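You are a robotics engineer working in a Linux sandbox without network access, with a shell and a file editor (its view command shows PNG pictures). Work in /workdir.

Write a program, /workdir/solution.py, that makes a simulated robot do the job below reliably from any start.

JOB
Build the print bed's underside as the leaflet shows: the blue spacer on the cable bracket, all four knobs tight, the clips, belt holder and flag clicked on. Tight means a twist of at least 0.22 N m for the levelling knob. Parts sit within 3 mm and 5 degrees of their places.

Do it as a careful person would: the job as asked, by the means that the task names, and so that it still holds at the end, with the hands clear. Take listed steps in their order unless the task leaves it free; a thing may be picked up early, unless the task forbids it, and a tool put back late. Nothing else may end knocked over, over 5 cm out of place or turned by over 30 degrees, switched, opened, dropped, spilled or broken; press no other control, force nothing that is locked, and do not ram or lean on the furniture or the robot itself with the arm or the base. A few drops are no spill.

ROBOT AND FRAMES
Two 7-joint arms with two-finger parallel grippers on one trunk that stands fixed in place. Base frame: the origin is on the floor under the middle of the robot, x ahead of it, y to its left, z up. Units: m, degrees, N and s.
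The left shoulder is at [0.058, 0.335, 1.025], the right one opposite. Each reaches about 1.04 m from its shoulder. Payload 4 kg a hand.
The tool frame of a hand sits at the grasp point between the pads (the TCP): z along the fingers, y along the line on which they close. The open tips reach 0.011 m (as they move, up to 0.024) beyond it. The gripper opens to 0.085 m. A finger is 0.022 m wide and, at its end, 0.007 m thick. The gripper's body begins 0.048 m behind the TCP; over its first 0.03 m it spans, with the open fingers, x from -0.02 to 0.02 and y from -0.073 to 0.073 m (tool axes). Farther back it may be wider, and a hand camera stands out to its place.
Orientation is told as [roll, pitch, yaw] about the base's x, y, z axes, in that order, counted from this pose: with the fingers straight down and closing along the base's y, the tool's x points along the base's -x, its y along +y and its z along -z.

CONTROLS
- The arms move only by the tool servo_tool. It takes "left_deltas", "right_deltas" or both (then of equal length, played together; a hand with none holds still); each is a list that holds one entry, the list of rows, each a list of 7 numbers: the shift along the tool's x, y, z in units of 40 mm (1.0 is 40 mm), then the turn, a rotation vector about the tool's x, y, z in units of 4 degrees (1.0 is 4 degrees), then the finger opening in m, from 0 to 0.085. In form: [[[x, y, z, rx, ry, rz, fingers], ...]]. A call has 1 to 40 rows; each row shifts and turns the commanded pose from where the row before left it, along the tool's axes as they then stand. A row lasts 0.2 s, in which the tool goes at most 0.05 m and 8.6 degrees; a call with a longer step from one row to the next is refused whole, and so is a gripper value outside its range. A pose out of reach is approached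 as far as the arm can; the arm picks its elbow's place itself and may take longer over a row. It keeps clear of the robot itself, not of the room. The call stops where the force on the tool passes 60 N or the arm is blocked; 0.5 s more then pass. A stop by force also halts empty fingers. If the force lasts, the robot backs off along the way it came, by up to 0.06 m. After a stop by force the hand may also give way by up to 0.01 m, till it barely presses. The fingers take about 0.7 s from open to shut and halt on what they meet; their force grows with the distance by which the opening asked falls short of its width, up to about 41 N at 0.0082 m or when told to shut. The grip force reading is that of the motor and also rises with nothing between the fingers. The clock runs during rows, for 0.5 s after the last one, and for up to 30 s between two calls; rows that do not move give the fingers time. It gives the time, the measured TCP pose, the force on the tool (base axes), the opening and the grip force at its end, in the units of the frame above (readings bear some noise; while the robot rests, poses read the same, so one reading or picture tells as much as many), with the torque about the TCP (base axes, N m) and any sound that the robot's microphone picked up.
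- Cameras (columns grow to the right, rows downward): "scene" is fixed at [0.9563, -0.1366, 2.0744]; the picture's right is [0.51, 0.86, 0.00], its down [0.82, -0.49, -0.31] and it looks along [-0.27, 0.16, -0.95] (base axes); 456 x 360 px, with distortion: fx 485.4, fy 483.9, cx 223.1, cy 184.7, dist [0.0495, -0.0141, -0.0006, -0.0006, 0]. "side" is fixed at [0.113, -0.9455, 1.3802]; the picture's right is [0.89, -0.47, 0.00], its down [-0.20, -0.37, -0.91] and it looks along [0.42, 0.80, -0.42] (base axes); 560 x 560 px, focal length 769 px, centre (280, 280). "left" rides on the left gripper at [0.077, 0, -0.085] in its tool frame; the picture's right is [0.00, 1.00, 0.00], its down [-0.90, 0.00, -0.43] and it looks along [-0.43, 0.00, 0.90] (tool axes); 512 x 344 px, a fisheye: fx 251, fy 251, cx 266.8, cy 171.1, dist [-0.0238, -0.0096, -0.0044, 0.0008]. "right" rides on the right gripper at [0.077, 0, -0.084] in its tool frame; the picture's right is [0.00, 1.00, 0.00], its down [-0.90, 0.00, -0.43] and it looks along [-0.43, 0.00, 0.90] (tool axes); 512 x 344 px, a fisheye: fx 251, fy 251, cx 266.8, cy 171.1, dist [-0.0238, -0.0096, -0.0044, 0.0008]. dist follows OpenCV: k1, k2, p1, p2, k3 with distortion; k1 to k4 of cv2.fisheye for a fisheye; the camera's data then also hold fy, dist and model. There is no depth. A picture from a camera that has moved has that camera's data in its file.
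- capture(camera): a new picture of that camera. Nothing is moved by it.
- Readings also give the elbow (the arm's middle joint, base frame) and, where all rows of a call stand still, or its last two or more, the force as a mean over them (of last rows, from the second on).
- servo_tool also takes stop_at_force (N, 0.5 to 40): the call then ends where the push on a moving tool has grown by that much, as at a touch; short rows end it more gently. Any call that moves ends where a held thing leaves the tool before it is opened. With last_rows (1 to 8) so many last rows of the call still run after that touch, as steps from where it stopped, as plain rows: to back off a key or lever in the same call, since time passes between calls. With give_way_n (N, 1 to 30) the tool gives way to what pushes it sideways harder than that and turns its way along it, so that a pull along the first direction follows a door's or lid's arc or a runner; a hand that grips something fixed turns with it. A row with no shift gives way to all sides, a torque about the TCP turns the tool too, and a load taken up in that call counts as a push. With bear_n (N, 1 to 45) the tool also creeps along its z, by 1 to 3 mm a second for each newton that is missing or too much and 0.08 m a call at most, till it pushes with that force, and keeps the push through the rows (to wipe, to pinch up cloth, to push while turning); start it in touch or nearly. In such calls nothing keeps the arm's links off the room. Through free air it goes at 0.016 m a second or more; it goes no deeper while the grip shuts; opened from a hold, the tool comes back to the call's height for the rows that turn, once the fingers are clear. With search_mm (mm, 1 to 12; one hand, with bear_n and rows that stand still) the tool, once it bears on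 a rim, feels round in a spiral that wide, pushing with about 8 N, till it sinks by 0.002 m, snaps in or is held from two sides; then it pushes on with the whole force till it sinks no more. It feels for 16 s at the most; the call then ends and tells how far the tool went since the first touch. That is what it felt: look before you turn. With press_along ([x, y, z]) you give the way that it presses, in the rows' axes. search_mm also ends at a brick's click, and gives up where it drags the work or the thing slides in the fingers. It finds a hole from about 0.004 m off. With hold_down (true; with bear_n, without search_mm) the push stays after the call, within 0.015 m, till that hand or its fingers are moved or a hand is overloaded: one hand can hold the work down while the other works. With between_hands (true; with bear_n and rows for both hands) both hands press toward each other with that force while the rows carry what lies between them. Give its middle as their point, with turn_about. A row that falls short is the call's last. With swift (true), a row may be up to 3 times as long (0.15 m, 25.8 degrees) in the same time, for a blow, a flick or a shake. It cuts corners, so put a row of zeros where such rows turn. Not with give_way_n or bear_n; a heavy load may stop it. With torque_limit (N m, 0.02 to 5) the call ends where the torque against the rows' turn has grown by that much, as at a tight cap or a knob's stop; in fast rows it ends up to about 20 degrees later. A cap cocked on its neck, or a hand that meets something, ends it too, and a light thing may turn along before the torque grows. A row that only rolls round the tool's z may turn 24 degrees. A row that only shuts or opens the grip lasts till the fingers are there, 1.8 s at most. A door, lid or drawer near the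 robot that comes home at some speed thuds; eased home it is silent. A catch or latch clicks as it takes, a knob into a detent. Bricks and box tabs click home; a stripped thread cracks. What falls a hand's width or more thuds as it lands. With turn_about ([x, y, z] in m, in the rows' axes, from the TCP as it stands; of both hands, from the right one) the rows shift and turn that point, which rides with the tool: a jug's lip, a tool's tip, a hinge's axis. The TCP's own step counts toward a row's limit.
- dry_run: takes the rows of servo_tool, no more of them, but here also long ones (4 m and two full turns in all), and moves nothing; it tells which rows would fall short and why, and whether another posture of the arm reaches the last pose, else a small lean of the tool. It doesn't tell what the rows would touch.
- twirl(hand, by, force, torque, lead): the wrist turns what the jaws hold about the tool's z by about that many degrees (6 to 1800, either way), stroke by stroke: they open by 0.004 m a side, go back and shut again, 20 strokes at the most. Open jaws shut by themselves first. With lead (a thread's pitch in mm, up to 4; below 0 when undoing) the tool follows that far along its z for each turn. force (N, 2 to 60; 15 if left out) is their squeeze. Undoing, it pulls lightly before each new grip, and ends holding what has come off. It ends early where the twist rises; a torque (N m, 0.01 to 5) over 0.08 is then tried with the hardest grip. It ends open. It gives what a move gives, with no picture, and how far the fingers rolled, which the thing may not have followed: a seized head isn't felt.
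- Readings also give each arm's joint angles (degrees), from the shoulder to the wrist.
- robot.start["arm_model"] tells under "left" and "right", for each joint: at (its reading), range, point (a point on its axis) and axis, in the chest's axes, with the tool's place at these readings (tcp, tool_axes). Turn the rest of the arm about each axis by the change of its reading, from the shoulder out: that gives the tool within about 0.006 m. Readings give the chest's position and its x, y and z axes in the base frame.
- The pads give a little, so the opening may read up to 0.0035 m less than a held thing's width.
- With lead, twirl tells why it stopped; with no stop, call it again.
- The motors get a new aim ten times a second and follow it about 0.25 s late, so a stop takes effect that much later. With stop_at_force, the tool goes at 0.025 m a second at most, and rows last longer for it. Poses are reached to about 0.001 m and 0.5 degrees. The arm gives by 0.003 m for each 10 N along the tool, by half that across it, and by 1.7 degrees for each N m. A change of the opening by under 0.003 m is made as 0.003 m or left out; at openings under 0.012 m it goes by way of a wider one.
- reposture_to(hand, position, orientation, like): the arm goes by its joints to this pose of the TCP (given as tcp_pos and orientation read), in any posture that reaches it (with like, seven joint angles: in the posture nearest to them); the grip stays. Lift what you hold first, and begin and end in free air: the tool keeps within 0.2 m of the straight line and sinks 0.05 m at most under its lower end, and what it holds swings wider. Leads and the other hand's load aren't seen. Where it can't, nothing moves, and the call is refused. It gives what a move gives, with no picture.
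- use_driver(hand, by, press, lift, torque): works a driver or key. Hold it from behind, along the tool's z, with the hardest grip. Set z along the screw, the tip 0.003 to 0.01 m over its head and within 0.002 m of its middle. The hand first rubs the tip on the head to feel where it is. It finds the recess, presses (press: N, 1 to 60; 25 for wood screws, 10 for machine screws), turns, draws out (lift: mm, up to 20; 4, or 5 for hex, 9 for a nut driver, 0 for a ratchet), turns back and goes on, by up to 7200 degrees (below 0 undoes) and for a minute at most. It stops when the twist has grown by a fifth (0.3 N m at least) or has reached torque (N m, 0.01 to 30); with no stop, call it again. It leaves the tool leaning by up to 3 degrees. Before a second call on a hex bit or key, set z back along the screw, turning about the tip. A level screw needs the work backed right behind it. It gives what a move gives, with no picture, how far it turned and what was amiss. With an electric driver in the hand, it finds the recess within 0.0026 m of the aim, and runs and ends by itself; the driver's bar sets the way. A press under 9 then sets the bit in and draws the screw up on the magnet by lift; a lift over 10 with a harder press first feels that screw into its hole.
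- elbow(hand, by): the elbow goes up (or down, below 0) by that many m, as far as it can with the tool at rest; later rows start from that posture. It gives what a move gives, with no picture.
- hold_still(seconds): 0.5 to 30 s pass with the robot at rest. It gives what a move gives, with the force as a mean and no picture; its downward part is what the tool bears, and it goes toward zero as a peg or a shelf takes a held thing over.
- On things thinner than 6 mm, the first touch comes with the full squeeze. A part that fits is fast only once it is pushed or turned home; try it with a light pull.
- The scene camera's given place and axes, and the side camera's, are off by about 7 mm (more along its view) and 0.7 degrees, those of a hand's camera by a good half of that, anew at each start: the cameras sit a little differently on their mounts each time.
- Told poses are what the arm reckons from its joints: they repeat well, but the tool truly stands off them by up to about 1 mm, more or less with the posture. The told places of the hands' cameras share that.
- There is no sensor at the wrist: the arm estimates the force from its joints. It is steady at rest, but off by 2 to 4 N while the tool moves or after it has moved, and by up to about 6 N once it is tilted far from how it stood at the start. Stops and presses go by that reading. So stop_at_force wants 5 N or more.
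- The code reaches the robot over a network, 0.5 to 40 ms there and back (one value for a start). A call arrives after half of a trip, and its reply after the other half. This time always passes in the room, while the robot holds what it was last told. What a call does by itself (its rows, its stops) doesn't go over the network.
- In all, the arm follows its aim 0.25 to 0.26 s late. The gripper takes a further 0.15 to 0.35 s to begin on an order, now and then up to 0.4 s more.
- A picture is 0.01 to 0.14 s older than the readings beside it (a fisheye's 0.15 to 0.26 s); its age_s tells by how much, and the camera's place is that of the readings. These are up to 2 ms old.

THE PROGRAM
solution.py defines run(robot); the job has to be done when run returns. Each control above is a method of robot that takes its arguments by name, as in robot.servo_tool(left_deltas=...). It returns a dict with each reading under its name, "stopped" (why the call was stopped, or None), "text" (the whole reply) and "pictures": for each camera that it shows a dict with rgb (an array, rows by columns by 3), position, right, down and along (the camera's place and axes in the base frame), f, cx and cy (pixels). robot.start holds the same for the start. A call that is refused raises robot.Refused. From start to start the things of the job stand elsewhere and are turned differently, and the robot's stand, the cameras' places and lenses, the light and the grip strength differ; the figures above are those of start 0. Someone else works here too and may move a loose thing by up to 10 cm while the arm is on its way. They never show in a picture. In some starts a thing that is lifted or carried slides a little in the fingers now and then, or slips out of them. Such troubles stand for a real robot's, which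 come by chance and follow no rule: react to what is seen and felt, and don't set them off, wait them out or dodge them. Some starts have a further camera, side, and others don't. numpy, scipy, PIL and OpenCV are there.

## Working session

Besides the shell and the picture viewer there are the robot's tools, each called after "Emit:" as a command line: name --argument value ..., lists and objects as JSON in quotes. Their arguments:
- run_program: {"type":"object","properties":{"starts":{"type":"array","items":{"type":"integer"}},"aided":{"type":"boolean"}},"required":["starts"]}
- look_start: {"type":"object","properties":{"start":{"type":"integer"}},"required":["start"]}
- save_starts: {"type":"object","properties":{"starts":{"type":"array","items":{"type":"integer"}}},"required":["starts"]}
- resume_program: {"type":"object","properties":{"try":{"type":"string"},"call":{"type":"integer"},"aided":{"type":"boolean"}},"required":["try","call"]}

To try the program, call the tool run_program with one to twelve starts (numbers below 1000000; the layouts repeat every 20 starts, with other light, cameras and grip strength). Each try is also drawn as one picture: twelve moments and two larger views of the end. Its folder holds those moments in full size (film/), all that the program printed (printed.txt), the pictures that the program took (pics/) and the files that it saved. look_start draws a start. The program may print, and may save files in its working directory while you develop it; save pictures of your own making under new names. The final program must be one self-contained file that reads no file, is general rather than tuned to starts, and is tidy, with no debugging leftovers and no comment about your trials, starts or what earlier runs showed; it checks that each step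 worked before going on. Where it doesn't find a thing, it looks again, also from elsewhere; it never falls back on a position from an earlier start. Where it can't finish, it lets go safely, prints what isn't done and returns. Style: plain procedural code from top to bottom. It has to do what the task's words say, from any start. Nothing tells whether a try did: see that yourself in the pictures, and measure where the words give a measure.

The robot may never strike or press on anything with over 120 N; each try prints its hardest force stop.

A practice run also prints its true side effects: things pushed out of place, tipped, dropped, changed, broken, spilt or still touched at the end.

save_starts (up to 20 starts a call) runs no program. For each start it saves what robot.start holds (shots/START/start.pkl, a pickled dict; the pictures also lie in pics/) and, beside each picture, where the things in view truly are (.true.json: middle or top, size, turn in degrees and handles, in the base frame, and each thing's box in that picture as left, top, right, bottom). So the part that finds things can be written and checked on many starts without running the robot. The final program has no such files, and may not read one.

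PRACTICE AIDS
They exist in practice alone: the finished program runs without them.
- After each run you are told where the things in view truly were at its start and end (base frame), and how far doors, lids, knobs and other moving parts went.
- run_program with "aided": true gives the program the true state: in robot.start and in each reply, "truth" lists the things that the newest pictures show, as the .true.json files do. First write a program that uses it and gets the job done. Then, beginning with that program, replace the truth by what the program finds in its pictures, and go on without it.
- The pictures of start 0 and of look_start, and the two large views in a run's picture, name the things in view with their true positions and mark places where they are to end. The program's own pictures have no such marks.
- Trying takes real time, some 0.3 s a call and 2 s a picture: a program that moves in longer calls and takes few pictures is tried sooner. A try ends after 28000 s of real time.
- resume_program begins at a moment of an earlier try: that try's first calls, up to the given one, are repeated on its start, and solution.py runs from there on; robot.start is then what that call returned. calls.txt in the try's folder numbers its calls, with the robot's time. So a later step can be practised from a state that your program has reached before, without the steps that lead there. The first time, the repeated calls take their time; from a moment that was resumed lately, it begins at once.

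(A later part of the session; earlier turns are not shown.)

```bash
cd /workdir && cat src/a_head.py src/b_models.py src/d_motion.py
```

```text
"""Builds the underside of a print bed from its kit, in the order of the leaflet.

Every part is found in the hand cameras' pictures by its colour and then placed exactly by fitting the edges
of a model of it. The parts' sizes are in mm; everything else is in m, degrees and N, in the base frame.
"""
from itertools import permutations, product
from operator import itemgetter

import cv2
import numpy as np
from scipy.spatial.transform import Rotation

UP = np.array([0.0, 0.0, 1.0])
FINGERS_DOWN = np.diag([-1.0, 1.0, -1.0])
HANDS = ("left", "right")


class Setback(Exception):
    """Something went wrong with a part, and it has to be looked for and taken anew."""


class GiveUp(Exception):
    """A step can't be finished."""


# ---------------------------------------------------------------- poses

def turn(x=0.0, y=0.0, z=0.0):
    return Rotation.from_euler("xyz", [x, y, z], degrees=True).as_matrix()


def spin(vector):
    return Rotation.from_rotvec(vector, degrees=True).as_matrix()


def spin_of(axes):
    return Rotation.from_matrix(axes).as_rotvec(degrees=True)


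def frame(origin=(0, 0, 0), axes=np.eye(3)):
    pose = np.eye(4)
    pose[:3, :3], pose[:3, 3] = axes, origin
    return pose


def inverse(pose):
    return np.linalg.inv(pose)


def apply(pose, points):
    return np.asarray(points) @ pose[:3, :3].T + pose[:3, 3]


def shifted(pose, by):
    return frame(by) @ pose


def raised(pose, by):
    return shifted(pose, UP * by)


def length(vectors):
    return np.linalg.norm(vectors, axis=-1)


def wrap(angle, period=360):
    return (angle + period / 2) % period - period / 2


def yaw_of(axes):
    return np.degrees(np.arctan2(axes[1, 0] - axes[0, 1], axes[0, 0] + axes[1, 1]))


def tilt_of(axes):
    return np.degrees(np.arccos(np.clip(axes[2, 2], -1, 1)))


# ---------------------------------------------------------------- models of the parts

def prism(outline, low, high, curved=False, pose=np.eye(4)):
    """A convex solid, or a flat mark where low equals high. Each edge names its two corners and two faces."""
    outline = np.array(outline, float)
    n = len(outline)
    corners = np.vstack([np.c_[outline, np.full(n, low)], np.c_[outline, np.full(n, high)]])
    sides = np.roll(outline, -1, 0) - outline
    normals = np.vstack([np.c_[sides[:, 1], -sides[:, 0], np.zeros(n)] / length(sides)[:, None], -UP, UP])
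    corners, normals = apply(pose, corners) / 1000, normals @ pose[:3, :3].T
    edges = [(n + i, n + (i + 1) % n, n + 1 if low == high else i, n + 1, False) for i in range(n)]
    if low != high:
        edges += [(i, (i + 1) % n, i, n, False) for i in range(n)]
        edges += [(i, n + i, (i - 1) % n, i, curved) for i in range(n)]
    return {"corners": corners, "normals": normals, "edges": edges, "mark": low == high,
            "offsets": (normals * corners[[*range(n), 0, n]]).sum(1)}


def box(xs, ys, low, high):
    (x0, x1), (y0, y1) = sorted(xs), sorted(ys)
    return prism([(x0, y0), (x1, y0), (x1, y1), (x0, y1)], low, high)


def block(half_x, half_y, low, high, x=0, y=0):
    return box((x - half_x, x + half_x), (y - half_y, y + half_y), low, high)


def disc(radius, low, high, x=0, y=0, pose=np.eye(4)):
    angles = np.radians(np.arange(0, 360, 12 if radius > 12 else 15 if radius > 4 else 30))
    return prism(np.c_[x + radius * np.cos(angles), y + radius * np.sin(angles)], low, high, True, pose)


def shaded(mark, shade):
    """The mark, known to be darker (-1) or brighter (1) than what lies around it."""
    return {**mark, "shade": shade}


def make_model(solids):
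    """Points along all edges that lie on the outside, with their directions and the normals beside them."""
    rows = []
    for solid in solids:
        for i, j, a, b, curved in solid["edges"]:
            start, span = solid["corners"][i], solid["corners"][j] - solid["corners"][i]
            count = int(np.clip(round(length(span) / 0.0012), 1, 50))
            points = start + np.outer((np.arange(count) + 0.5) / count, span)
            for other in solids:
                if other is not solid and not other["mark"] and not solid["mark"]:
                    points = points[(points @ other["normals"].T - other["offsets"]).max(1) > 5e-5]
            edge = [*span / length(span), *solid["normals"][a], *solid["normals"][b], curved, solid.get("shade", 0)]
            rows += [[*point, *edge] for point in points]
    rows, solids = np.array(rows), [solid for solid in solids if not solid["mark"]]
    corners = np.vstack([solid["corners"] for solid in solids])
    return {"points": rows[:, :3], "along": rows[:, 3:6], "face_a": rows[:, 6:9], "face_b": rows[:, 9:12],
            "curved": rows[:, 12] > 0, "shade": rows[:, 13], "solids": solids, "corners": corners,
            "middle": (corners.min(0) + corners.max(0)) / 2}


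BOTH = (-1, 1)
SCREWS = [(75, 75), (75, -75), (-75, 75), (-75, -75)]       # the first stands beside the terminal block
SEATS = [(26, 37.1), (-26, 37.1), (0, -37.1)]
FLAG_TAB = (-39.1, -24.1)
BED_TOP, SCREW_TOP = 4.0, 32.0
SHEET_SIDE = 0.1752
BOARD = block(142, 383, -8, 0, 14)                          # the kit's board, as it lies under the bed
CRADLE = 0.001                                              # a bearing lies up to twice this far off the board


def carriage_solids():
    solids = [block(48.3, 56.3, 0, 4), block(10, 3.3, 4, 12.2), block(3.4, 5.8, 4, 12, *FLAG_TAB)]
    tip = [(106.1 + 9 * np.cos(a), 9 * np.sin(a)) for a in np.radians(np.linspace(-90, 90, 9))]
    for x, y in SCREWS:
        arm = frame(axes=turn(z=np.degrees(np.arctan2(y, x))))
        solids += [prism([(55, -9), *tip, (55, 9)], 0, 4, True, arm), disc(2.8, 4, 4, x, y)]
    for x, y in SEATS:
        solids.append(block(18, 13, 4, 5.5, x, y))
        for side in BOTH:
            solids += [block(1.7, 8.8, 5.5, 9.5, x + side * 16.3, y), block(9.5, 1.65, 5.5, 11.5, x, y + side * 11.35)]
            solids += [block(1.5, 1.65, 4, 11.5, x + end * 8, y + side * 14.65) for end in BOTH]
    return solids


def tip_reach(gap):
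    """How far the finger tips lie beyond the TCP at this opening."""
    return np.sqrt(0.05715 ** 2 - (gap / 2 - 0.0055) ** 2) - 0.03295


def gripper_solids(gap):
    """A generous hull of what the gripper hides."""
    half, tip = gap * 500, tip_reach(gap) * 1000
    solids = [block(40, 70, -120, -76), block(22, 74, -76, -46)]
    for side in BOTH:
        solids += [box((-11.8, 11.8), (side * (half + 0.1), side * (half + 8)), tip - 40, tip + 0.8),
                   box((-12, 12), (side * (half + 6), side * (half + 15)), tip - 40, tip - 4),
                   box((-20, 20), (side * min(half, 12), side * (half + 45)), tip - 75, tip - 33)]
    return solids


SOLIDS = {
    "bed": [shaded(block(87.6, 87.6, 4.1, 4.1), -1), shaded(block(9, 14.3, 4.1, 4.1), 1),
            shaded(box((9, 84.8), (-5.5, 5.5), 4.1, 4.1), 1), box((72, 87), (22, 52), 4.1, 15)]
           + [shaded(block(4.5, 3.5, 15, 15, 79.5, y), -1) for y in (29.6, 44.6)]
           + [disc(2.2, 4.1, SCREW_TOP, x, y) for x, y in SCREWS],
    "sheet": [block(87, 87, 0, BED_TOP)],
    "rim": [block(*half, 0, BED_TOP, *middle) for side in BOTH
            for half, middle in (((5, 97), (92 * side, 0)), ((97, 5), (0, 92 * side)))],
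    "cable bracket": [box((-10, 42), (-10, 10), 4, 7.7), box((16.2, 42), (-10, 10), 0, 4), disc(2.6, 7.7, 7.7)]
                     + [box((20.4, 42), (5 * side, 10 * side), 7.7, 17.6) for side in BOTH],
    "blue spacer": [disc(7.9, 0, 13.8), disc(2.7, 13.8, 13.8)],
    "red spacer": [disc(7.9, 0, 18), disc(2.7, 18, 18)],
    "carriage": carriage_solids(),
    "knob": [disc(17.5, 6.2, 16), disc(6, 0, 6.2), disc(2.85, 16, 16), disc(4.3, 16, 16)],
    "bearing": [disc(9.45, -14.4, 14.4, pose=frame((0, 0, 9.5), turn(y=90)))]
               + [disc(7.5, 14.4, 14.4, pose=frame((0, 0, 9.5), turn(y=90 * side))) for side in BOTH],
    "clip": [block(5.95, 16.5, 22, 25.4)] + [block(5.95, 1.5, 0, 22, 0, 15 * side) for side in BOTH],
    "flag": [block(7.4, 9.9, 0, 14), block(1.4, 9.9, 14, 26)],
    "belt holder": [block(14.9, 7.9, 0, 12.4)] + [block(14.9, 3.3, 12.4, 20.1, 0, 4.6 * side) for side in BOTH],
}
MODELS = {kind: make_model(solids) for kind, solids in SOLIDS.items()}


# period: the turn after which a part looks the same (0: round). The fingers take it at 'grip', closing at the angle
# 'across' to its y, with their lowest corner 'low' above its foot. It can first touch 'entry' above its place.
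# A tight part resists all the way in.
PARTS = {
    "cable bracket": {"colour": "teal", "period": 360, "grip": (28, 0), "width": 20, "low": 3.5, "entry": 28},
    "blue spacer": {"colour": "blue", "period": 0, "width": 15.8, "low": 5, "entry": 24},
    "red spacer": {"colour": "brick", "period": 0, "width": 15.8, "low": 5, "entry": 28},
    "carriage": {"colour": "pale", "period": 360, "width": 6.6, "low": 5.3, "entry": 10},
    "knob": {"colour": "red", "period": 0, "width": 35, "low": 3, "entry": 1.8},
    "bearing": {"colour": "pale", "period": 180, "across": 90, "width": 29, "low": 5.5, "entry": 6.5},
    "clip": {"colour": "orange", "period": 180, "width": 33, "low": 11.5, "entry": 8.5, "clicks": True},
    "flag": {"colour": "pale", "period": 180, "width": 20, "low": 4, "entry": 8, "clicks": True},
    "belt holder": {"colour": "yellow", "period": 180, "across": 90, "width": 30, "low": 5, "entry": 8, "clicks": True,
                    "tight": True},
}

# The ways in which a part can lie, as turns about x and y, each with the period of its look from above.
RESTS = {
    "cable bracket": [((0, 0), 360), ((90, 0), 360), ((-90, 0), 360), ((180, 0), 360)],
    "blue spacer": [((0, 0), 1), ((90, 0), 180)],
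    "red spacer": [((0, 0), 1), ((90, 0), 180)],
    "knob": [((0, 0), 1), ((180, 0), 1), ((90, 0), 360), ((28, 0), 360)],
    "bearing": [((0, 0), 180), ((0, 90), 1)],
    "clip": [((0, 0), 180), ((180, 0), 180), ((0, 90), 360), ((90, 0), 360)],
    "flag": [((0, 0), 180), ((0, 90), 360), ((90, 0), 360)],
    "belt holder": [((0, 0), 180), ((180, 0), 180), ((90, 0), 360), ((0, 90), 360)],
}

# ---------------------------------------------------------------- moving the arms

SIDE = {"left": 1, "right": -1}
WRIST_TO_TCP = 0.3095
ARM_REACH = 0.726
TWIST_RANGE = (18, 295)     # of a hand's camera, away from pointing at its shoulder, within the last joint's range
CAMERA_PLACE, CAMERA_VIEW = np.array([0.077, 0, -0.085]), np.array([-0.43, 0, 0.903])


def call(job, control, **arguments):
    try:
        reply = getattr(job["robot"], control)(**arguments)
    except job["robot"].Refused as refusal:
        raise Setback(f"the robot refused: {refusal}")
    job["now"] = {**job["now"], **reply}
    job["heard"] += str(reply.get("heard", ""))
    dev_call(job, control, arguments, reply)  #DEV
    return reply


def tool_pose(job, hand):
    return frame(job["now"][hand + "_tcp_pos"], turn(*job["now"][hand + "_orientation"]) @ FINGERS_DOWN)


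def hand_axes(yaw, pitch=0.0, roll=0.0):
    return turn(roll, pitch, yaw) @ FINGERS_DOWN


def stretch(job, hand, pose):
    return length(apply(pose, -WRIST_TO_TCP * UP) - job["shoulder"][hand])


def bearing_to(job, hand, pose):
    x, y, _ = apply(pose, -WRIST_TO_TCP * UP) - job["shoulder"][hand]
    return np.degrees(np.arctan2(y, x))


def twist(job, hand, pose):
    return SIDE[hand] * (yaw_of(pose[:3, :3] @ FINGERS_DOWN) - bearing_to(job, hand, pose)) % 360


def reachable(job, hand, pose):
    return stretch(job, hand, pose) <= ARM_REACH and TWIST_RANGE[0] <= twist(job, hand, pose) <= TWIST_RANGE[1]


def leaned(job, hand, pose, pivot, limit=ARM_REACH):
    """The pose, leaned about the pivot toward the shoulder as far as the arm's reach needs it."""
    axis = np.cross(pivot - job["shoulder"][hand], UP)
    for angle in np.arange(0, 45, 0.5):
        leaning = frame(pivot, spin(axis / length(axis) * angle)) @ frame(-pivot) @ pose
        if stretch(job, hand, leaning) <= limit:
            break
    return leaning


def way_between(job, hand, start, goal, step):
    """Poses on a straight line to the goal. The hand turns the way round that its last joint allows."""
    rough = 160 - job["now"][hand + "_joint angles"][6]
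    twists = [rough + wrap(twist(job, hand, start) - rough), twist(job, hand, goal)]
    yaws = [bearing_to(job, hand, pose) + SIDE[hand] * t for pose, t in zip((start, goal), twists)]
    if length(spin_of(start[:3, :3].T @ goal[:3, :3])) < 15:
        yaws[1] = yaws[0] + wrap(yaws[1] - yaws[0])
    leans = [spin_of(pose[:3, :3] @ hand_axes(yaw).T) for pose, yaw in zip((start, goal), yaws)]
    swing = np.hypot(yaws[1] - yaws[0], length(leans[1] - leans[0]))
    count = int(np.ceil(max(length(goal[:3, 3] - start[:3, 3]) / step, swing / 7.8, 1)))
    limit = max(ARM_REACH, stretch(job, hand, start), stretch(job, hand, goal)) + 0.001
    poses = []
    for share in np.arange(1, count + 1) / count:
        place = start[:3, 3] + share * (goal[:3, 3] - start[:3, 3])
        axes = spin(leans[0] + share * (leans[1] - leans[0])) @ hand_axes(yaws[0] + share * (yaws[1] - yaws[0]))
        poses.append(leaned(job, hand, frame(place, axes), place, limit))
    return poses


def rows_through(poses, start, opening):
    rows = []
    for last, pose in zip([start, *poses], poses):
        change = inverse(last) @ pose
        shift, turning = change[:3, 3], spin_of(change[:3, :3])
        only_rolls = length(shift) < 1e-6 and length(turning[:2]) < 1e-3
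        count = int(max(length(shift) / 0.049, length(turning) / (23.9 if only_rolls else 8.5))) + 1
        for k in range(count):
            row = np.r_[spin(turning * k / count).T @ shift / 0.04, turning / 4] / count
            rows.append([*row.round(5).tolist(), opening])
    return rows


def play(job, hand, poses, **options):
    """Runs the hand through these poses. Returns why it was stopped, or None.

    The rows go on from the commanded pose, which isn't told. job["aim"] keeps track of it.
    """
    rows, aim = rows_through(poses, job["aim"][hand], job["opening"][hand]), poses[-1]
    for first in range(0, len(rows), 40):
        reply = call(job, "servo_tool", **{hand + "_deltas": [rows[first:first + 40]]}, **options)
        if reply["stopped"]:
            break
    reached = tool_pose(job, hand)
    miss = inverse(aim) @ reached
    shift, turning = miss[:3, 3], spin_of(miss[:3, :3])
    lost_track = reply["stopped"] or "bear_n" in options or length(shift) > 0.003 or length(turning) > 2.5
    job["aim"][hand] = reached if lost_track else aim @ frame(shift * 0.3, spin(turning * 0.3))
    if job["held"] and job["now"][hand + "_finger_gap"] < job["width"] - 0.0046:
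        raise Setback("it slipped out of the fingers")
    return reply["stopped"]


def move(job, hand, goal, step=0.035, rest=0, **options):
    return play(job, hand, way_between(job, hand, job["aim"][hand], goal, step) + [goal] * rest, **options)


def set_fingers(job, hand, opening):
    job["opening"][hand] = opening
    play(job, hand, [job["aim"][hand]] * 2)


def travel(job, hand, goal, height, rest=0):
    """Goes up until the TCP is at this height, across and down to the goal."""
    pace = 0.026 if job["held"] else 0.04
    for _ in range(3):
        poses = [job["aim"][hand]]
        if length((goal - poses[0])[:2, 3]) > 0.004 or length(spin_of(goal[:3, :3].T @ poses[0][:3, :3])) > 6:
            rise, fall = height - poses[0][2, 3], height - goal[2, 3]
            if rise > 0:
                top = raised(poses[0], rise)
                poses += way_between(job, hand, poses[0], leaned(job, hand, top, top[:3, 3]), 0.015)
                poses.append(poses[-1])
            if fall > 0:
                top = raised(goal, fall)
                poses += way_between(job, hand, poses[-1], leaned(job, hand, top, top[:3, 3]), pace)
                poses.append(poses[-1])
            step = 0.012 if fall > 0 else pace
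        else:
            step = 0.012
        stopped = play(job, hand, poses[1:] + way_between(job, hand, poses[-1], goal, step) + [goal] * rest)
        if not stopped and length((tool_pose(job, hand) - goal)[:3, 3]) < 0.003:
            return
        if stopped and "left the tool" not in stopped:
            break
    raise Setback("the hand didn't get where it was to go")


def push(job, hand, force, **options):
    """Presses down with this force. The push leans toward the shoulder, since the loaded arm gives outward."""
    aim = job["aim"][hand]
    inward = (job["shoulder"][hand] - aim[:3, 3]) * [1, 1, 0]
    way = inward / length(inward) * (0 if options else 0.27) - UP
    along = aim[:3, :3].T @ way / length(way)
    return play(job, hand, [aim] * (3 if options else 6), bear_n=force, press_along=along.tolist(), **options)


def ease_off(job, hand):
    """Takes the push back, which the loaded arm would otherwise turn into a lunge."""
    for _ in range(3):
        push(job, hand, 3)
        if job["now"][hand + "_contact_force"][2] < 8:
            break


def view_pose(job, hand, target, distance, yaw, pitch=0.0):
    """The pose from which the hand's camera looks at the target."""
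    axes = hand_axes(yaw, pitch)
    return leaned(job, hand, frame(target - axes @ (CAMERA_VIEW * distance + CAMERA_PLACE), axes), target, 0.72)


def ready_pose(job, hand):
    """Drawn back from the table, with all of it in the camera's view."""
    return frame(job["shoulder"][hand] + [0.42, -0.06 * SIDE[hand], 0.0], hand_axes(15 * SIDE[hand], -15))
```

```bash
cd /workdir && cat src/e_find.py src/f_grip.py
```

```text
# ---------------------------------------------------------------- finding things

def look(job, hand):
    shot = dict(call(job, "capture", camera=hand)["pictures"][hand])
    shot.update(hand=hand, tool=tool_pose(job, hand), gap=job["now"][hand + "_finger_gap"])
    develop(shot, job["mount"][hand])
    dev_shot(shot, job)  #DEV
    return shot


def at_mm(x, y, z):
    return frame(np.array([x, y, z]) / 1000)


def base_pose(job, base):
    return job["bed"] @ BASES[base]


def assembly(job):
    return [(kind, job["bed"] @ place) for kind, place in job["fitted"]]


def all_things(job):
    return [("bed", job["bed"]), *assembly(job), *((kind, pose) for kind, pose, _ in job["loose"])]


def highest(job):
    return max(apply(pose, MODELS[kind]["corners"])[:, 2].max() for kind, pose in all_things(job))


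def floor_at(job, point):
    """The height of what a loose part at this point lies on."""
    board = job["bed"][2, 3]
    if point is None:
        return board
    local = apply(inverse(job["bed"]), point)
    x, y, _ = abs(local) * 1000
    if x < 48 and y < 56 and any(kind == "carriage" for kind, _ in job["fitted"]):
        return board + (CARRIAGE_HEIGHT + 4) / 1000
    if (BOARD["normals"] @ local > BOARD["offsets"])[:4].any():
        return board + BOARD["corners"][0, 2]
    return board + BED_TOP / 1000 * (max(x, y) < 90)


def go_free(job, hand, goal, rest=3):
    """Takes the empty hand to a pose, above everything, once the other arm is out of the way."""
    if job["working"] not in (hand, None):
        park(job)
    job["working"] = hand
    travel(job, hand, goal, highest(job) + 0.042 if job["bed"] is not None else 0.0, rest)


def park(job):
    hand = job["working"]
    if hand:
        go_free(job, hand, ready_pose(job, hand), 0)
        job["working"] = None


def look_at(job, hand, point, distance, turned=30, pitch=-5):
    """A picture of the point, with the camera turned that far from the line to the shoulder."""
    x, y, _ = point - job["shoulder"][hand]
    go_free(job, hand, view_pose(job, hand, point, distance, np.degrees(np.arctan2(y, x)) + SIDE[hand] * turned, pitch))
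    return look(job, hand)


def nearer_hand(job, point):
    return min(HANDS, key=lambda hand: length(point - job["shoulder"][hand]) - 0.06 * (hand == job["working"]))


def first_sight_of_bed(job):
    for shift in ([0, 0, 0], [0.08, -0.12, 0.04], [-0.08, 0, 0.1], [0.05, 0.15, 0.05]):
        shots = []
        for hand in HANDS:
            travel(job, hand, shifted(ready_pose(job, hand), np.array(shift) * [1, SIDE[hand], 1]), 0.0, 3)
        for hand in HANDS:
            shot = look(job, hand)
            shot["bed"], shot["support"] = spot_bed(shot)
            shots += [shot] * (shot["support"] > 0.55)
        if shots:
            job["bed"] = level(max(shots, key=lambda shot: shot["support"])["bed"])
            for hand in HANDS if any(shift) else ():
                travel(job, hand, ready_pose(job, hand), 0.0)
            return shots
    raise GiveUp("the bed can't be seen")


def feel_bed(job, hand):
    """The height of the bed, found by a light touch with the shut fingers. None if they meet nothing there."""
    point = apply(job["bed"], [-0.045, 0, BED_TOP / 1000 + tip_reach(0)])
    x, y, _ = point - job["shoulder"][hand]
    job["opening"][hand] = 0.0
    go_free(job, hand, frame(point + UP * 0.005, hand_axes(np.degrees(np.arctan2(y, x)) + SIDE[hand] * 30)), 1)
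    push(job, hand, 8)
    error = tool_pose(job, hand)[2, 3] - point[2]
    ease_off(job, hand)
    move(job, hand, raised(job["aim"][hand], 0.02), 0.01)
    job["opening"][hand] = 0.085
    log('   felt bed', mm(error))  #DEV
    return job["bed"][2, 3] + error if abs(error) < 0.004 else None


def calibrate_cameras(job):
    """Looks at the bed from three sides with each hand, and feels how high it lies."""
    shots = first_sight_of_bed(job)
    for hand in HANDS[::-1]:
        good = 0
        for turned, pitch in ((190, 25), (110, 12), (30, -10), (70, -5), (150, 20), (230, 15)):
            shot = look_at(job, hand, job["bed"][:3, 3], 0.24, turned, pitch)
            shot["bed"], support = fit_widely(shot, "bed", job["bed"])
            if support < 0.5:
                shot["bed"], support = spot_bed(shot)
            log('calib', hand, round(support, 2))  #DEV
            if support >= 0.5:
                job["bed"], good = level(shot["bed"]), good + 1
                shots.append(shot)
            if good == 3:
                break
        else:
            raise GiveUp("the bed can't be seen well enough")
    job["mount"], job["bed"] = calibrate(shots)
    log('mounts', *[pstr(job["mount"][h]) for h in HANDS], 'bed', pstr(job["bed"]))  #DEV
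    job["mount"], job["bed"] = calibrate(shots, feel_bed(job, job["working"]))
    log('mounts', *[pstr(job["mount"][h]) for h in HANDS], 'bed', pstr(job["bed"]))  #DEV


def follow(job, shot, base, others=()):
    """Measures the bed or the carriage anew, since the board under them slides easily. None if it isn't there."""
    guess, others = base_pose(job, base), [thing for thing in assembly(job) if thing[0] != base] + list(others)
    starts = [guess] + [guess @ frame(axes=turn(z=yaw)) for yaw in (0, 2, -2, 4, -4)]
    best, pose, support = -1.0, None, 0.0
    for count, start in enumerate(starts):
        if count > 1 and support > LEAST_SUPPORT[base] + 0.12:
            break
        start = sweep(shot, base, start, grid(0.016, 0.001), others)[0] if count else start
        found, share = fit(shot, base, start, start, [3, 3, 0.4, 0.05, 0.05, 0.6], others, REACHES[2:])
        change = inverse(guess) @ found
        merit = share - min(0.04, 15 * length(change[:3, 3])) - 0.01 * abs(yaw_of(change))
        if merit > best:
            best, pose, support = merit, found, share
    log('   follow', base, round(support, 2), pstr(pose))  #DEV
    if support < LEAST_SUPPORT[base]:
        return None
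    job["bed"] = level(pose @ inverse(BASES[base]), job["bed"][2, 3])
    return pose


def find_bed_again(job):
    """Looks at the whole bed, wherever it is now."""
    for turned, distance in ((30, 0.26), (100, 0.3), (170, 0.33)):
        shot = look_at(job, nearer_hand(job, job["bed"][:3, 3]), job["bed"][:3, 3], distance, turned)
        if follow(job, shot, "bed") is not None:
            return
        if any(kind == "carriage" for kind, _ in job["fitted"]):
            found = [pose for _, pose, _ in spot_carriage(shot, job["bed"][2, 3] + 0.01)]
        else:
            found = [pose for pose, support in [spot_bed(shot)] if support > 0.5]
        if found:
            job["bed"] = level(found[0], job["bed"][2, 3])
            return
    raise GiveUp("the bed can't be seen any more")


def note_loose(job, shot, point, radius):
    """Brings the list of loose parts around this point up to date."""
    placed = [kind for kind, _ in job["fitted"]]
    wanted = [kind for kind in PARTS if placed.count(kind) < [step[0] for step in STEPS].count(kind)]

    def in_question(place):
        return length((place - point)[:2]) < radius and (abs(apply(inverse(job["bed"]), place)[:2]) < WORK_AREA).all()

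    def near(kind, pose):
        return in_question(middle_of(kind, pose))

    def in_sight(kind, pose):
        pixels = project(shot, apply(pose, MODELS[kind]["corners"]))
        return in_picture(shot, pixels).all() and shot["clear"][tuple(np.int32(pixels).T[::-1])].all()

    carriages = [thing for thing in job["loose"] if thing[0] == "carriage"]
    found = []
    if "carriage" in wanted and (not carriages or near(*carriages[0][:2])):
        found = spot_carriage(shot, job["bed"][2, 3])
    screens = [("bed", job["bed"])] + assembly(job) + [thing[:2] for thing in found or carriages]
    known = [thing for thing in job["loose"] if thing[2] > SURE]
    for colour in dict.fromkeys(PARTS[kind]["colour"] for kind in wanted):
        found += spot(shot, colour, lambda at: floor_at(job, at), screens, known, in_question)
    if "bearing" in wanted:
        seated = [middle_of(*thing) for thing in screens if thing[0] in ("bearing", "flag", "belt holder")]
        found += [thing for thing in spot_bearings(shot, point, radius, lambda at: floor_at(job, at), known)
                  if near(*thing[:2]) and all(length(middle_of(*thing[:2]) - place) > 0.014 for place in seated)]
    found = [(kind, pose, merit - 0.2 * (kind != "carriage" and not in_sight(kind, pose)))
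             for kind, pose, merit in found if kind in wanted]
    kept = [thing for thing in job["loose"] if not (near(*thing[:2]) and in_sight(*thing[:2]))]
    job["loose"] = []
    for kind, pose, merit in sorted(found + [(k, p, m - 0.1 * near(k, p)) for k, p, m in kept], key=lambda t: -t[2]):
        twins = [other for other in job["loose"] if length(middle_of(kind, pose) - middle_of(*other[:2])) < 0.012
                 or kind == other[0] == "carriage"]
        if merit > 0.3 and not twins:
            job["loose"].append((kind, pose, merit))
    log('   seen', [(k, mm(p[:3, 3]), round(yaw_of(p)), round(tilt_of(p)), round(float(m), 2)) for k, p, m in found if m > 0.4 and radius > 0.1 or length((middle_of(k, p) - point)[:2]) < 0.03])  #DEV
    return found


def misses_at(job, point):
    return sum(length((point - miss)[:2]) < 0.014 for miss in job["misses"])


def candidates(job, kind):
    """The loose parts of this kind with their merits, the best first. Each miss at a spot counts against it."""
    found = [(merit - 0.08 * misses_at(job, middle_of(kind, pose)), pose)
             for other, pose, merit in job["loose"] if other == kind]
    return sorted(found, key=lambda thing: -thing[0])


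def is_known(job, kind):
    return any(merit > SURE for merit, _ in candidates(job, kind))


def search_for(job, kind, turned):
    """Looks over the table from place after place until a part of this kind is surely in sight."""
    side = SIDE[job["working"] or "left"]
    places = [(0.04, 0.24 * side), (0.04, -0.22 * side), (0.08, 0.15), (0.08, -0.15), (0, 0), (-0.08, 0.15),
              (-0.08, -0.15), (0.02, -0.36), (0.02, 0.36), (0.02, -0.54), (0.02, 0.54)]
    points = [apply(job["bed"], [x, y, 0]) for x, y in places]
    if job["last seen"] is not None:
        points = sorted([job["last seen"], *points], key=lambda point: length(point - job["last seen"]))
    for point in points:
        if is_known(job, kind):
            return
        shot = look_at(job, nearer_hand(job, point), point, 0.26, turned, 0 if turned < 90 else 5)
        follow(job, shot, "bed")
        note_loose(job, shot, point, 0.2)


def forget(job, point):
    job["loose"] = [thing for thing in job["loose"] if length(middle_of(*thing[:2]) - point) > 0.014]


def find_again(job, shot, kind, pose):
    """Measures a loose part anew from close by. None if it isn't there any more, or doesn't show well enough."""
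    point = job["last seen"] = middle_of(kind, pose)
    found = []
    for other, seen, merit in note_loose(job, shot, point, 0.09):
        moved = length(middle_of(other, seen) - point)
        if other == kind and (merit > SURE and moved < 0.014 or merit > 0.4 and moved < 0.003):
            found.append((merit, seen))
    if found:
        return max(found, key=itemgetter(0))[1]
    job["misses"].append(point)
    forget(job, point)
    return None


def shows_in_place(shot, kind, pose, support):
    """Whether the picture bears out a fitted part. The pale ones can't be told by their colour."""
    if kind == "bearing":
        return support > 0.3 and coloured_share(shot, kind, pose, "teal") < 0.4
    share = coloured_share(shot, kind, pose, PARTS[kind]["colour"])
    return support > (0.47 if kind == "flag" else 0.3) and (share > 0.45 or share > 0.2 and support > 0.65)


def find_in_place(job, shot, kind, base, place):
    """How the part stands against its place, if the picture shows it there or a little above. Otherwise None."""
    pose = follow(job, shot, base, [(kind, base_pose(job, base) @ place)])
    if pose is None:
        return None
    expected, best = pose @ place, (0.0, None)
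    others = [thing for thing in assembly(job) if thing[0] != kind or length((thing[1] - expected)[:3, 3]) > 0.003]
    for lift in np.arange(0, 0.009, 0.002):
        start = raised(expected, lift)
        found, support = fit(shot, kind, start, start, [0.5, 0.5, 0.7, 0.5, 0.5, 3], others, REACHES[2:])
        log('     lift', mm(lift), round(support, 2), shows_in_place(shot, kind, found, support), pstr(inverse(expected) @ found))  #DEV
        if shows_in_place(shot, kind, found, support):
            best = max(best, (support - 40 * lift, inverse(expected) @ found), key=itemgetter(0))
    log('   check', kind, round(best[0], 2), best[1] is not None and pstr(best[1]))  #DEV
    return best[1]


# ---------------------------------------------------------------- choosing a grip

def grip_on(kind, pose, yaw, pitch, roll=0.0):
    """The pose of the tool that holds the upright part, turned and leaned so against it."""
    part, axes = PARTS[kind], hand_axes(yaw, pitch, roll)
    tips = np.r_[part.get("grip", (0, 0)), part["low"] + 11 * abs(np.sin(np.radians(pitch)))] / 1000
    return pose @ frame(tips - axes[:, 2] * tip_reach(part["width"] / 1000), axes)


def grip_yaws(kind):
    return np.arange(0, 360, 180 if PARTS[kind]["period"] else 15) + PARTS[kind].get("across", 0)


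def opening_for(width):
    """How far the fingers open to take a thing this wide."""
    return width + min(1.5 * width, 0.018)


def hand_outline(opening):
    """Points on the fingers, their links, the gripper's body and its camera, in the tool's frame."""
    half, tip = opening * 500, tip_reach(opening) * 1000
    points = [(x, side * (half + out * thick), tip - back) for x in (-11, -5.5, 0, 5.5, 11) for out in (0, 0.5, 1)
              for back, thick in ((0, 7.5), (8, 11), (16, 15), (32, 17)) for side in BOTH]
    points += [(x, side * (half + out), tip - 40) for x in (-18, 0, 18) for out in (0, 15, 30) for side in BOTH]
    points += [(x, y, z) for y in (-24, -8, 8, 24) for x, z in ((-20, -48), (-38, -80), (60, -70), (80, -75), (98, -85))]
    return np.array(points) / 1000


def clearance(tool, opening, things):
    """How far the hand stays from these things."""
    points, least = apply(tool, hand_outline(opening)), 0.02
    for kind, pose in things:
        corners, local = MODELS[kind]["corners"], apply(inverse(pose), points)
        local = local[((local > corners.min(0) - least) & (local < corners.max(0) + least)).all(1)]
        for solid in MODELS[kind]["solids"] if len(local) else ():
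            least = min(least, (local @ solid["normals"].T - solid["offsets"]).max(1).min())
    return least


def crowding(tool, opening, things):
    return max(0.0, 0.004 - clearance(tool, opening, things)) * 8000


def neighbours(job, kind, pose):
    return [thing for thing in all_things(job) if length(middle_of(*thing) - middle_of(kind, pose)) > 0.004]


def plan_grip(job, kind, pose, goal, hands=HANDS):
    """Picks the hand and the grip that reach both the part and its place with the least lean and the most room."""
    part, things, best = PARTS[kind], neighbours(job, kind, pose), {"cost": np.inf}
    width, pose = part["width"] / 1000, level(pose)
    leans = product(range(-16, 37, 4), (0, -5, 5, -10, 10, -15, 15) if kind == "cable bracket" else (0,))
    options = [(abs(pitch) * (1.8 if pitch < 0 else 1) + 2 * abs(roll) + 6 * (hand != job["working"]), hand, pitch, roll)
               for pitch, roll in leans for hand in hands]
    for cost, hand, pitch, roll in sorted(options):
        if cost > best["cost"]:
            break
        now, higher = twist(job, hand, job["aim"][hand]), width * abs(np.sin(np.radians(roll)))
        takes = {yaw: raised(grip_on(kind, pose, yaw, pitch, roll), higher) for yaw in grip_yaws(kind)}
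        takes = {yaw: tool for yaw, tool in takes.items() if reachable(job, hand, raised(tool, 0.015))}
        puts = {yaw: raised(grip_on(kind, goal, yaw, pitch), higher) for yaw in grip_yaws(kind)}
        puts = {yaw: tool for yaw, tool in puts.items()
                if reachable(job, hand, raised(tool, part["entry"] / 1000 + HOVER))}
        if not takes or len(puts) < (7 if kind == "knob" else 1):
            continue
        best_twist = 160 + 110 * SIDE[hand] if kind == "knob" else 180      # a knob then has a long first stroke
        take_cost = {yaw: crowding(tool, opening_for(width), things) for yaw, tool in takes.items()}
        put_cost = {yaw: crowding(tool, width + RELEASE_BY, things) + 0.03 * abs(twist(job, hand, tool) - best_twist)
                    for yaw, tool in puts.items()}
        twists = {yaw: twist(job, hand, tool) for yaw, tool in puts.items()}
        for take, tool in takes.items():
            taking = twist(job, hand, tool)
            for put in puts if part["period"] < 360 else {take} & set(puts):
                total = cost + take_cost[take] + put_cost[put] + 0.01 * (abs(taking - now) + abs(taking - twists[put]))
                if total < best["cost"]:
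                    best = {"cost": total, "hand": hand, "pose": pose, "width": width, "take": tool, "pitch": pitch,
                            "crowding": take_cost[take], "held": inverse(puts[put]) @ goal}
    return best


def same_looks(kind, pose):
    """The poses in which a lying part looks just as it does in this one."""
    _, period = max(RESTS[kind], key=lambda rest: turn(*rest[0])[2] @ pose[2, :3])
    middle = middle_of(kind, pose)
    return [frame(middle, turn(z=yaw)) @ frame(-middle) @ pose for yaw in range(0, 360, max(period, 30))]


def low_grip(kind, pose, axes, ups):
    """The deepest grip round the part's middle that keeps the fingers off the floor, whichever of these ways is up."""
    corners = apply(pose, MODELS[kind]["corners"])
    width, tips = np.ptp(corners @ axes[:, 1]), middle_of(kind, pose) + 0.007 * axes[:, 2]
    for up in ups:
        tips = tips + up * max(0.0, (corners @ up).min() + 0.002 + 0.011 * abs(axes[:, 0] @ up) - tips @ up)
    return frame(tips - axes[:, 2] * tip_reach(width), axes), width


def plan_shift(job, kind, pose):
    """Picks a grip in which a part that has tipped over can be turned up, by a right angle at the most.

    Where there is none, or where the part stands upright but awkwardly, it picks one to move the part as it lies.
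    """
    things, tilt, best = neighbours(job, kind, pose), tilt_of(pose), {"cost": np.inf}
    options = []
    for lying in same_looks(kind, pose):
        sides = [lying[:3, k] for k in np.argsort(-np.ptp(MODELS[kind]["corners"], axis=0)) if abs(lying[2, k]) < 0.1]
        options += [(lying, side, 0) for side in sides]
        if tilt > 10:
            options.append((lying, np.cross(lying[:3, 2], UP) if tilt < 150 else sides[0], min(tilt, 90)))
    for (lying, side, angle), hand, sense, pitch in product(options, HANDS, BOTH, range(-30, 61, 10)):
        cost = 45 * (angle == 0) + 0.3 * abs(pitch - 15) + 6 * (hand != job["working"])
        if cost > best["cost"] or not -30 <= pitch + sense * angle <= 60:
            continue
        turning = spin(side / length(side) * angle)
        axes = hand_axes(np.degrees(np.arctan2(-sense * side[0], sense * side[1])), pitch)
        take, width = low_grip(kind, lying, axes, [UP, turning.T @ UP])
        if reachable(job, hand, raised(take, 0.015)):
            cost += crowding(take, opening_for(width), things)
            if cost < best["cost"]:
                best = {"cost": cost, "hand": hand, "pose": lying, "width": width, "take": take,
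                        "held": inverse(take) @ lying, "turned": turning @ lying[:3, :3]}
    return best


def plan_set_down(job, hand, axes):
    """Picks a free spot and a yaw at which to set the held part down, lying so. Gives the part's pose there."""
    (kind, held), things, best = job["held"], all_things(job), (np.inf, None)
    marks = np.vstack([apply(pose, MODELS[other]["points"]) for other, pose in things])[:, :2]
    heading = axes[:, 2] if 10 < tilt_of(axes) < 150 else axes @ turn(z=PARTS[kind].get("across", 0))[:, 0]
    for spot, yaw in product(job["free spots"], range(0, 360, 20)):
        pose = resting(kind, turn(z=yaw) @ axes, spot, job["bed"][2, 3])
        tool, inward = pose @ inverse(held), (job["shoulder"][hand] - spot)[:2]
        cost = 1500 * max(0.0, 0.05 - length(marks - spot[:2]).min()) + 20 * length(spot - job["aim"][hand][:3, 3])
        cost += 100 * max(0.0, length(inward) - 0.66) + 10 * (1 - (turn(z=yaw) @ heading)[:2] @ inward / length(inward))
        if cost < best[0] and reachable(job, hand, raised(tool, 0.015)):
            best = min(best, (cost + crowding(tool, job["width"] + RELEASE_BY, things), pose), key=itemgetter(0))
    if best[1] is None:
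        raise GiveUp(f"there is no room to set the {kind} down")
    return best[1]


# ---------------------------------------------------------------- taking a part

def take(job, kind, plan):
    """Grips the part and notes how it sits in the hand."""
    hand, width = plan["hand"], plan["width"]
    job["opening"][hand], job["last seen"] = opening_for(width), middle_of(kind, plan["pose"])
    above = raised(plan["take"], 0.028)
    above = leaned(job, hand, above, above[:3, 3], ARM_REACH + 0.003)
    if job["working"] == hand and length((above - job["aim"][hand])[:2, 3]) < 0.02:
        travel(job, hand, above, job["aim"][hand][2, 3])
    else:
        go_free(job, hand, above, 0)
    for _ in range(2):
        if not move(job, hand, plan["take"], 0.005, 1, stop_at_force=10):
            break
    forget(job, job["last seen"])
    arrived = length((tool_pose(job, hand) - plan["take"])[:3, 3]) < 0.003
    if arrived:
        set_fingers(job, hand, 0.0)
    if not (arrived and -0.0042 < job["now"][hand + "_finger_gap"] - width < 0.0025):
        job["misses"].append(job["last seen"])
        raise Setback("the fingers didn't get hold of it" if arrived else "the fingers met something on the way down")
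    miss = plan["take"][:3, :3].T @ (tool_pose(job, hand) - plan["take"])[:3, 3] * [1, 0, 1]
    job["held"], job["width"] = (kind, shifted(plan["held"], -miss)), width
    if kind not in ("bearing", "carriage") and abs(floor_at(job, job["last seen"]) - job["bed"][2, 3]) < 0.001:
        job["free spots"].append(job["last seen"])


def carry(job, hand, goal, rest=3):
    """Takes the held part over everything else."""
    kind, held = job["held"]
    corners = apply(held, MODELS[kind]["corners"])
    below = max(-(corners @ pose[2, :3]).min() for pose in (job["aim"][hand], goal))
    travel(job, hand, goal, highest(job) + 0.009 + below, rest)


def let_go(job, hand):
    job["held"] = None
    set_fingers(job, hand, min(0.085, job["now"][hand + "_finger_gap"] + RELEASE_BY + 0.002))


def set_down(job, hand, axes):
    """Sets the held part down on the board, lying so."""
    kind, held = job["held"]
    pose = job["taken from"] if kind == "carriage" else plan_set_down(job, hand, axes)
    log('  set down', pstr(pose))  #DEV
    carry(job, hand, raised(pose @ inverse(held), 0.014), 0)
    for _ in range(2):
        move(job, hand, raised(pose @ inverse(held), -0.001), 0.004, stop_at_force=8)
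        if height_over(job, hand, pose @ inverse(held)) < 0.003:
            break
    let_go(job, hand)
    job["loose"].append((kind, pose, 0.7))


def shift_part(job, kind, pose):
    """Turns up a part that has tipped over, or moves it to where it can be taken."""
    pose = find_again(job, look_at(job, nearer_hand(job, pose[:3, 3]), middle_of(kind, pose), 0.18), kind, pose)
    if pose is not None:
        plan = plan_shift(job, kind, pose)
        if "hand" not in plan:
            raise GiveUp(f"the {kind} lies out of reach")
        log('  plan shift', plan["hand"], 'cost', round(plan["cost"], 1), pstr(pose), 'take', pstr(plan["take"]))  #DEV
        take(job, kind, plan)
        set_down(job, plan["hand"], plan["turned"])


def fetch(job, kind, goal):
    """Finds a part of this kind, measures it from just above and takes it. Gives the plan of the grip."""
    moved, angles = 0, [30, 130, 80, 180]
    for _ in range(16):
        if angles:
            search_for(job, kind, angles[0])
            angles = angles if is_known(job, kind) else angles[1:]
        found = candidates(job, kind)
        poses = [pose for merit, pose in found if merit >= min(found[0][0], max(SURE, found[0][0] - 0.15))]
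        if not poses:
            continue
        plans = [plan_grip(job, kind, pose, goal) for pose in poses if tilt_of(pose) < 10]
        plan = min(plans, key=lambda plan: plan["cost"], default={})
        if kind in RESTS and ("hand" not in plan or plan["crowding"] > 32 and not moved):
            shift_part(job, kind, plan.get("pose", poses[0]))
            moved += 1
            continue
        if "hand" not in plan:
            raise GiveUp(f"the {kind} lies out of reach")
        higher = 0.025 * min(misses_at(job, middle_of(kind, plan["pose"])), 2)       # out of the hand's own shadow
        hand, above = plan["hand"], raised(plan["take"], (0.1 if kind == "carriage" else 0.055) + higher)
        job["opening"][hand] = 0.085 if kind == "carriage" else opening_for(plan["width"])
        go_free(job, hand, leaned(job, hand, above, above[:3, 3]))
        pose = find_again(job, look(job, hand), kind, plan["pose"])
        plan = plan_grip(job, kind, pose, goal, [hand]) if pose is not None and tilt_of(pose) < 10 else {}
        if "hand" in plan:
            log('  plan', hand, 'pitch', plan["pitch"], 'cost', round(plan["cost"], 1), 'take', pstr(plan["take"]))  #DEV
            job["taken from"] = pose
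            take(job, kind, plan)
            return plan
    raise GiveUp(f"no {kind} can be found and taken")
```

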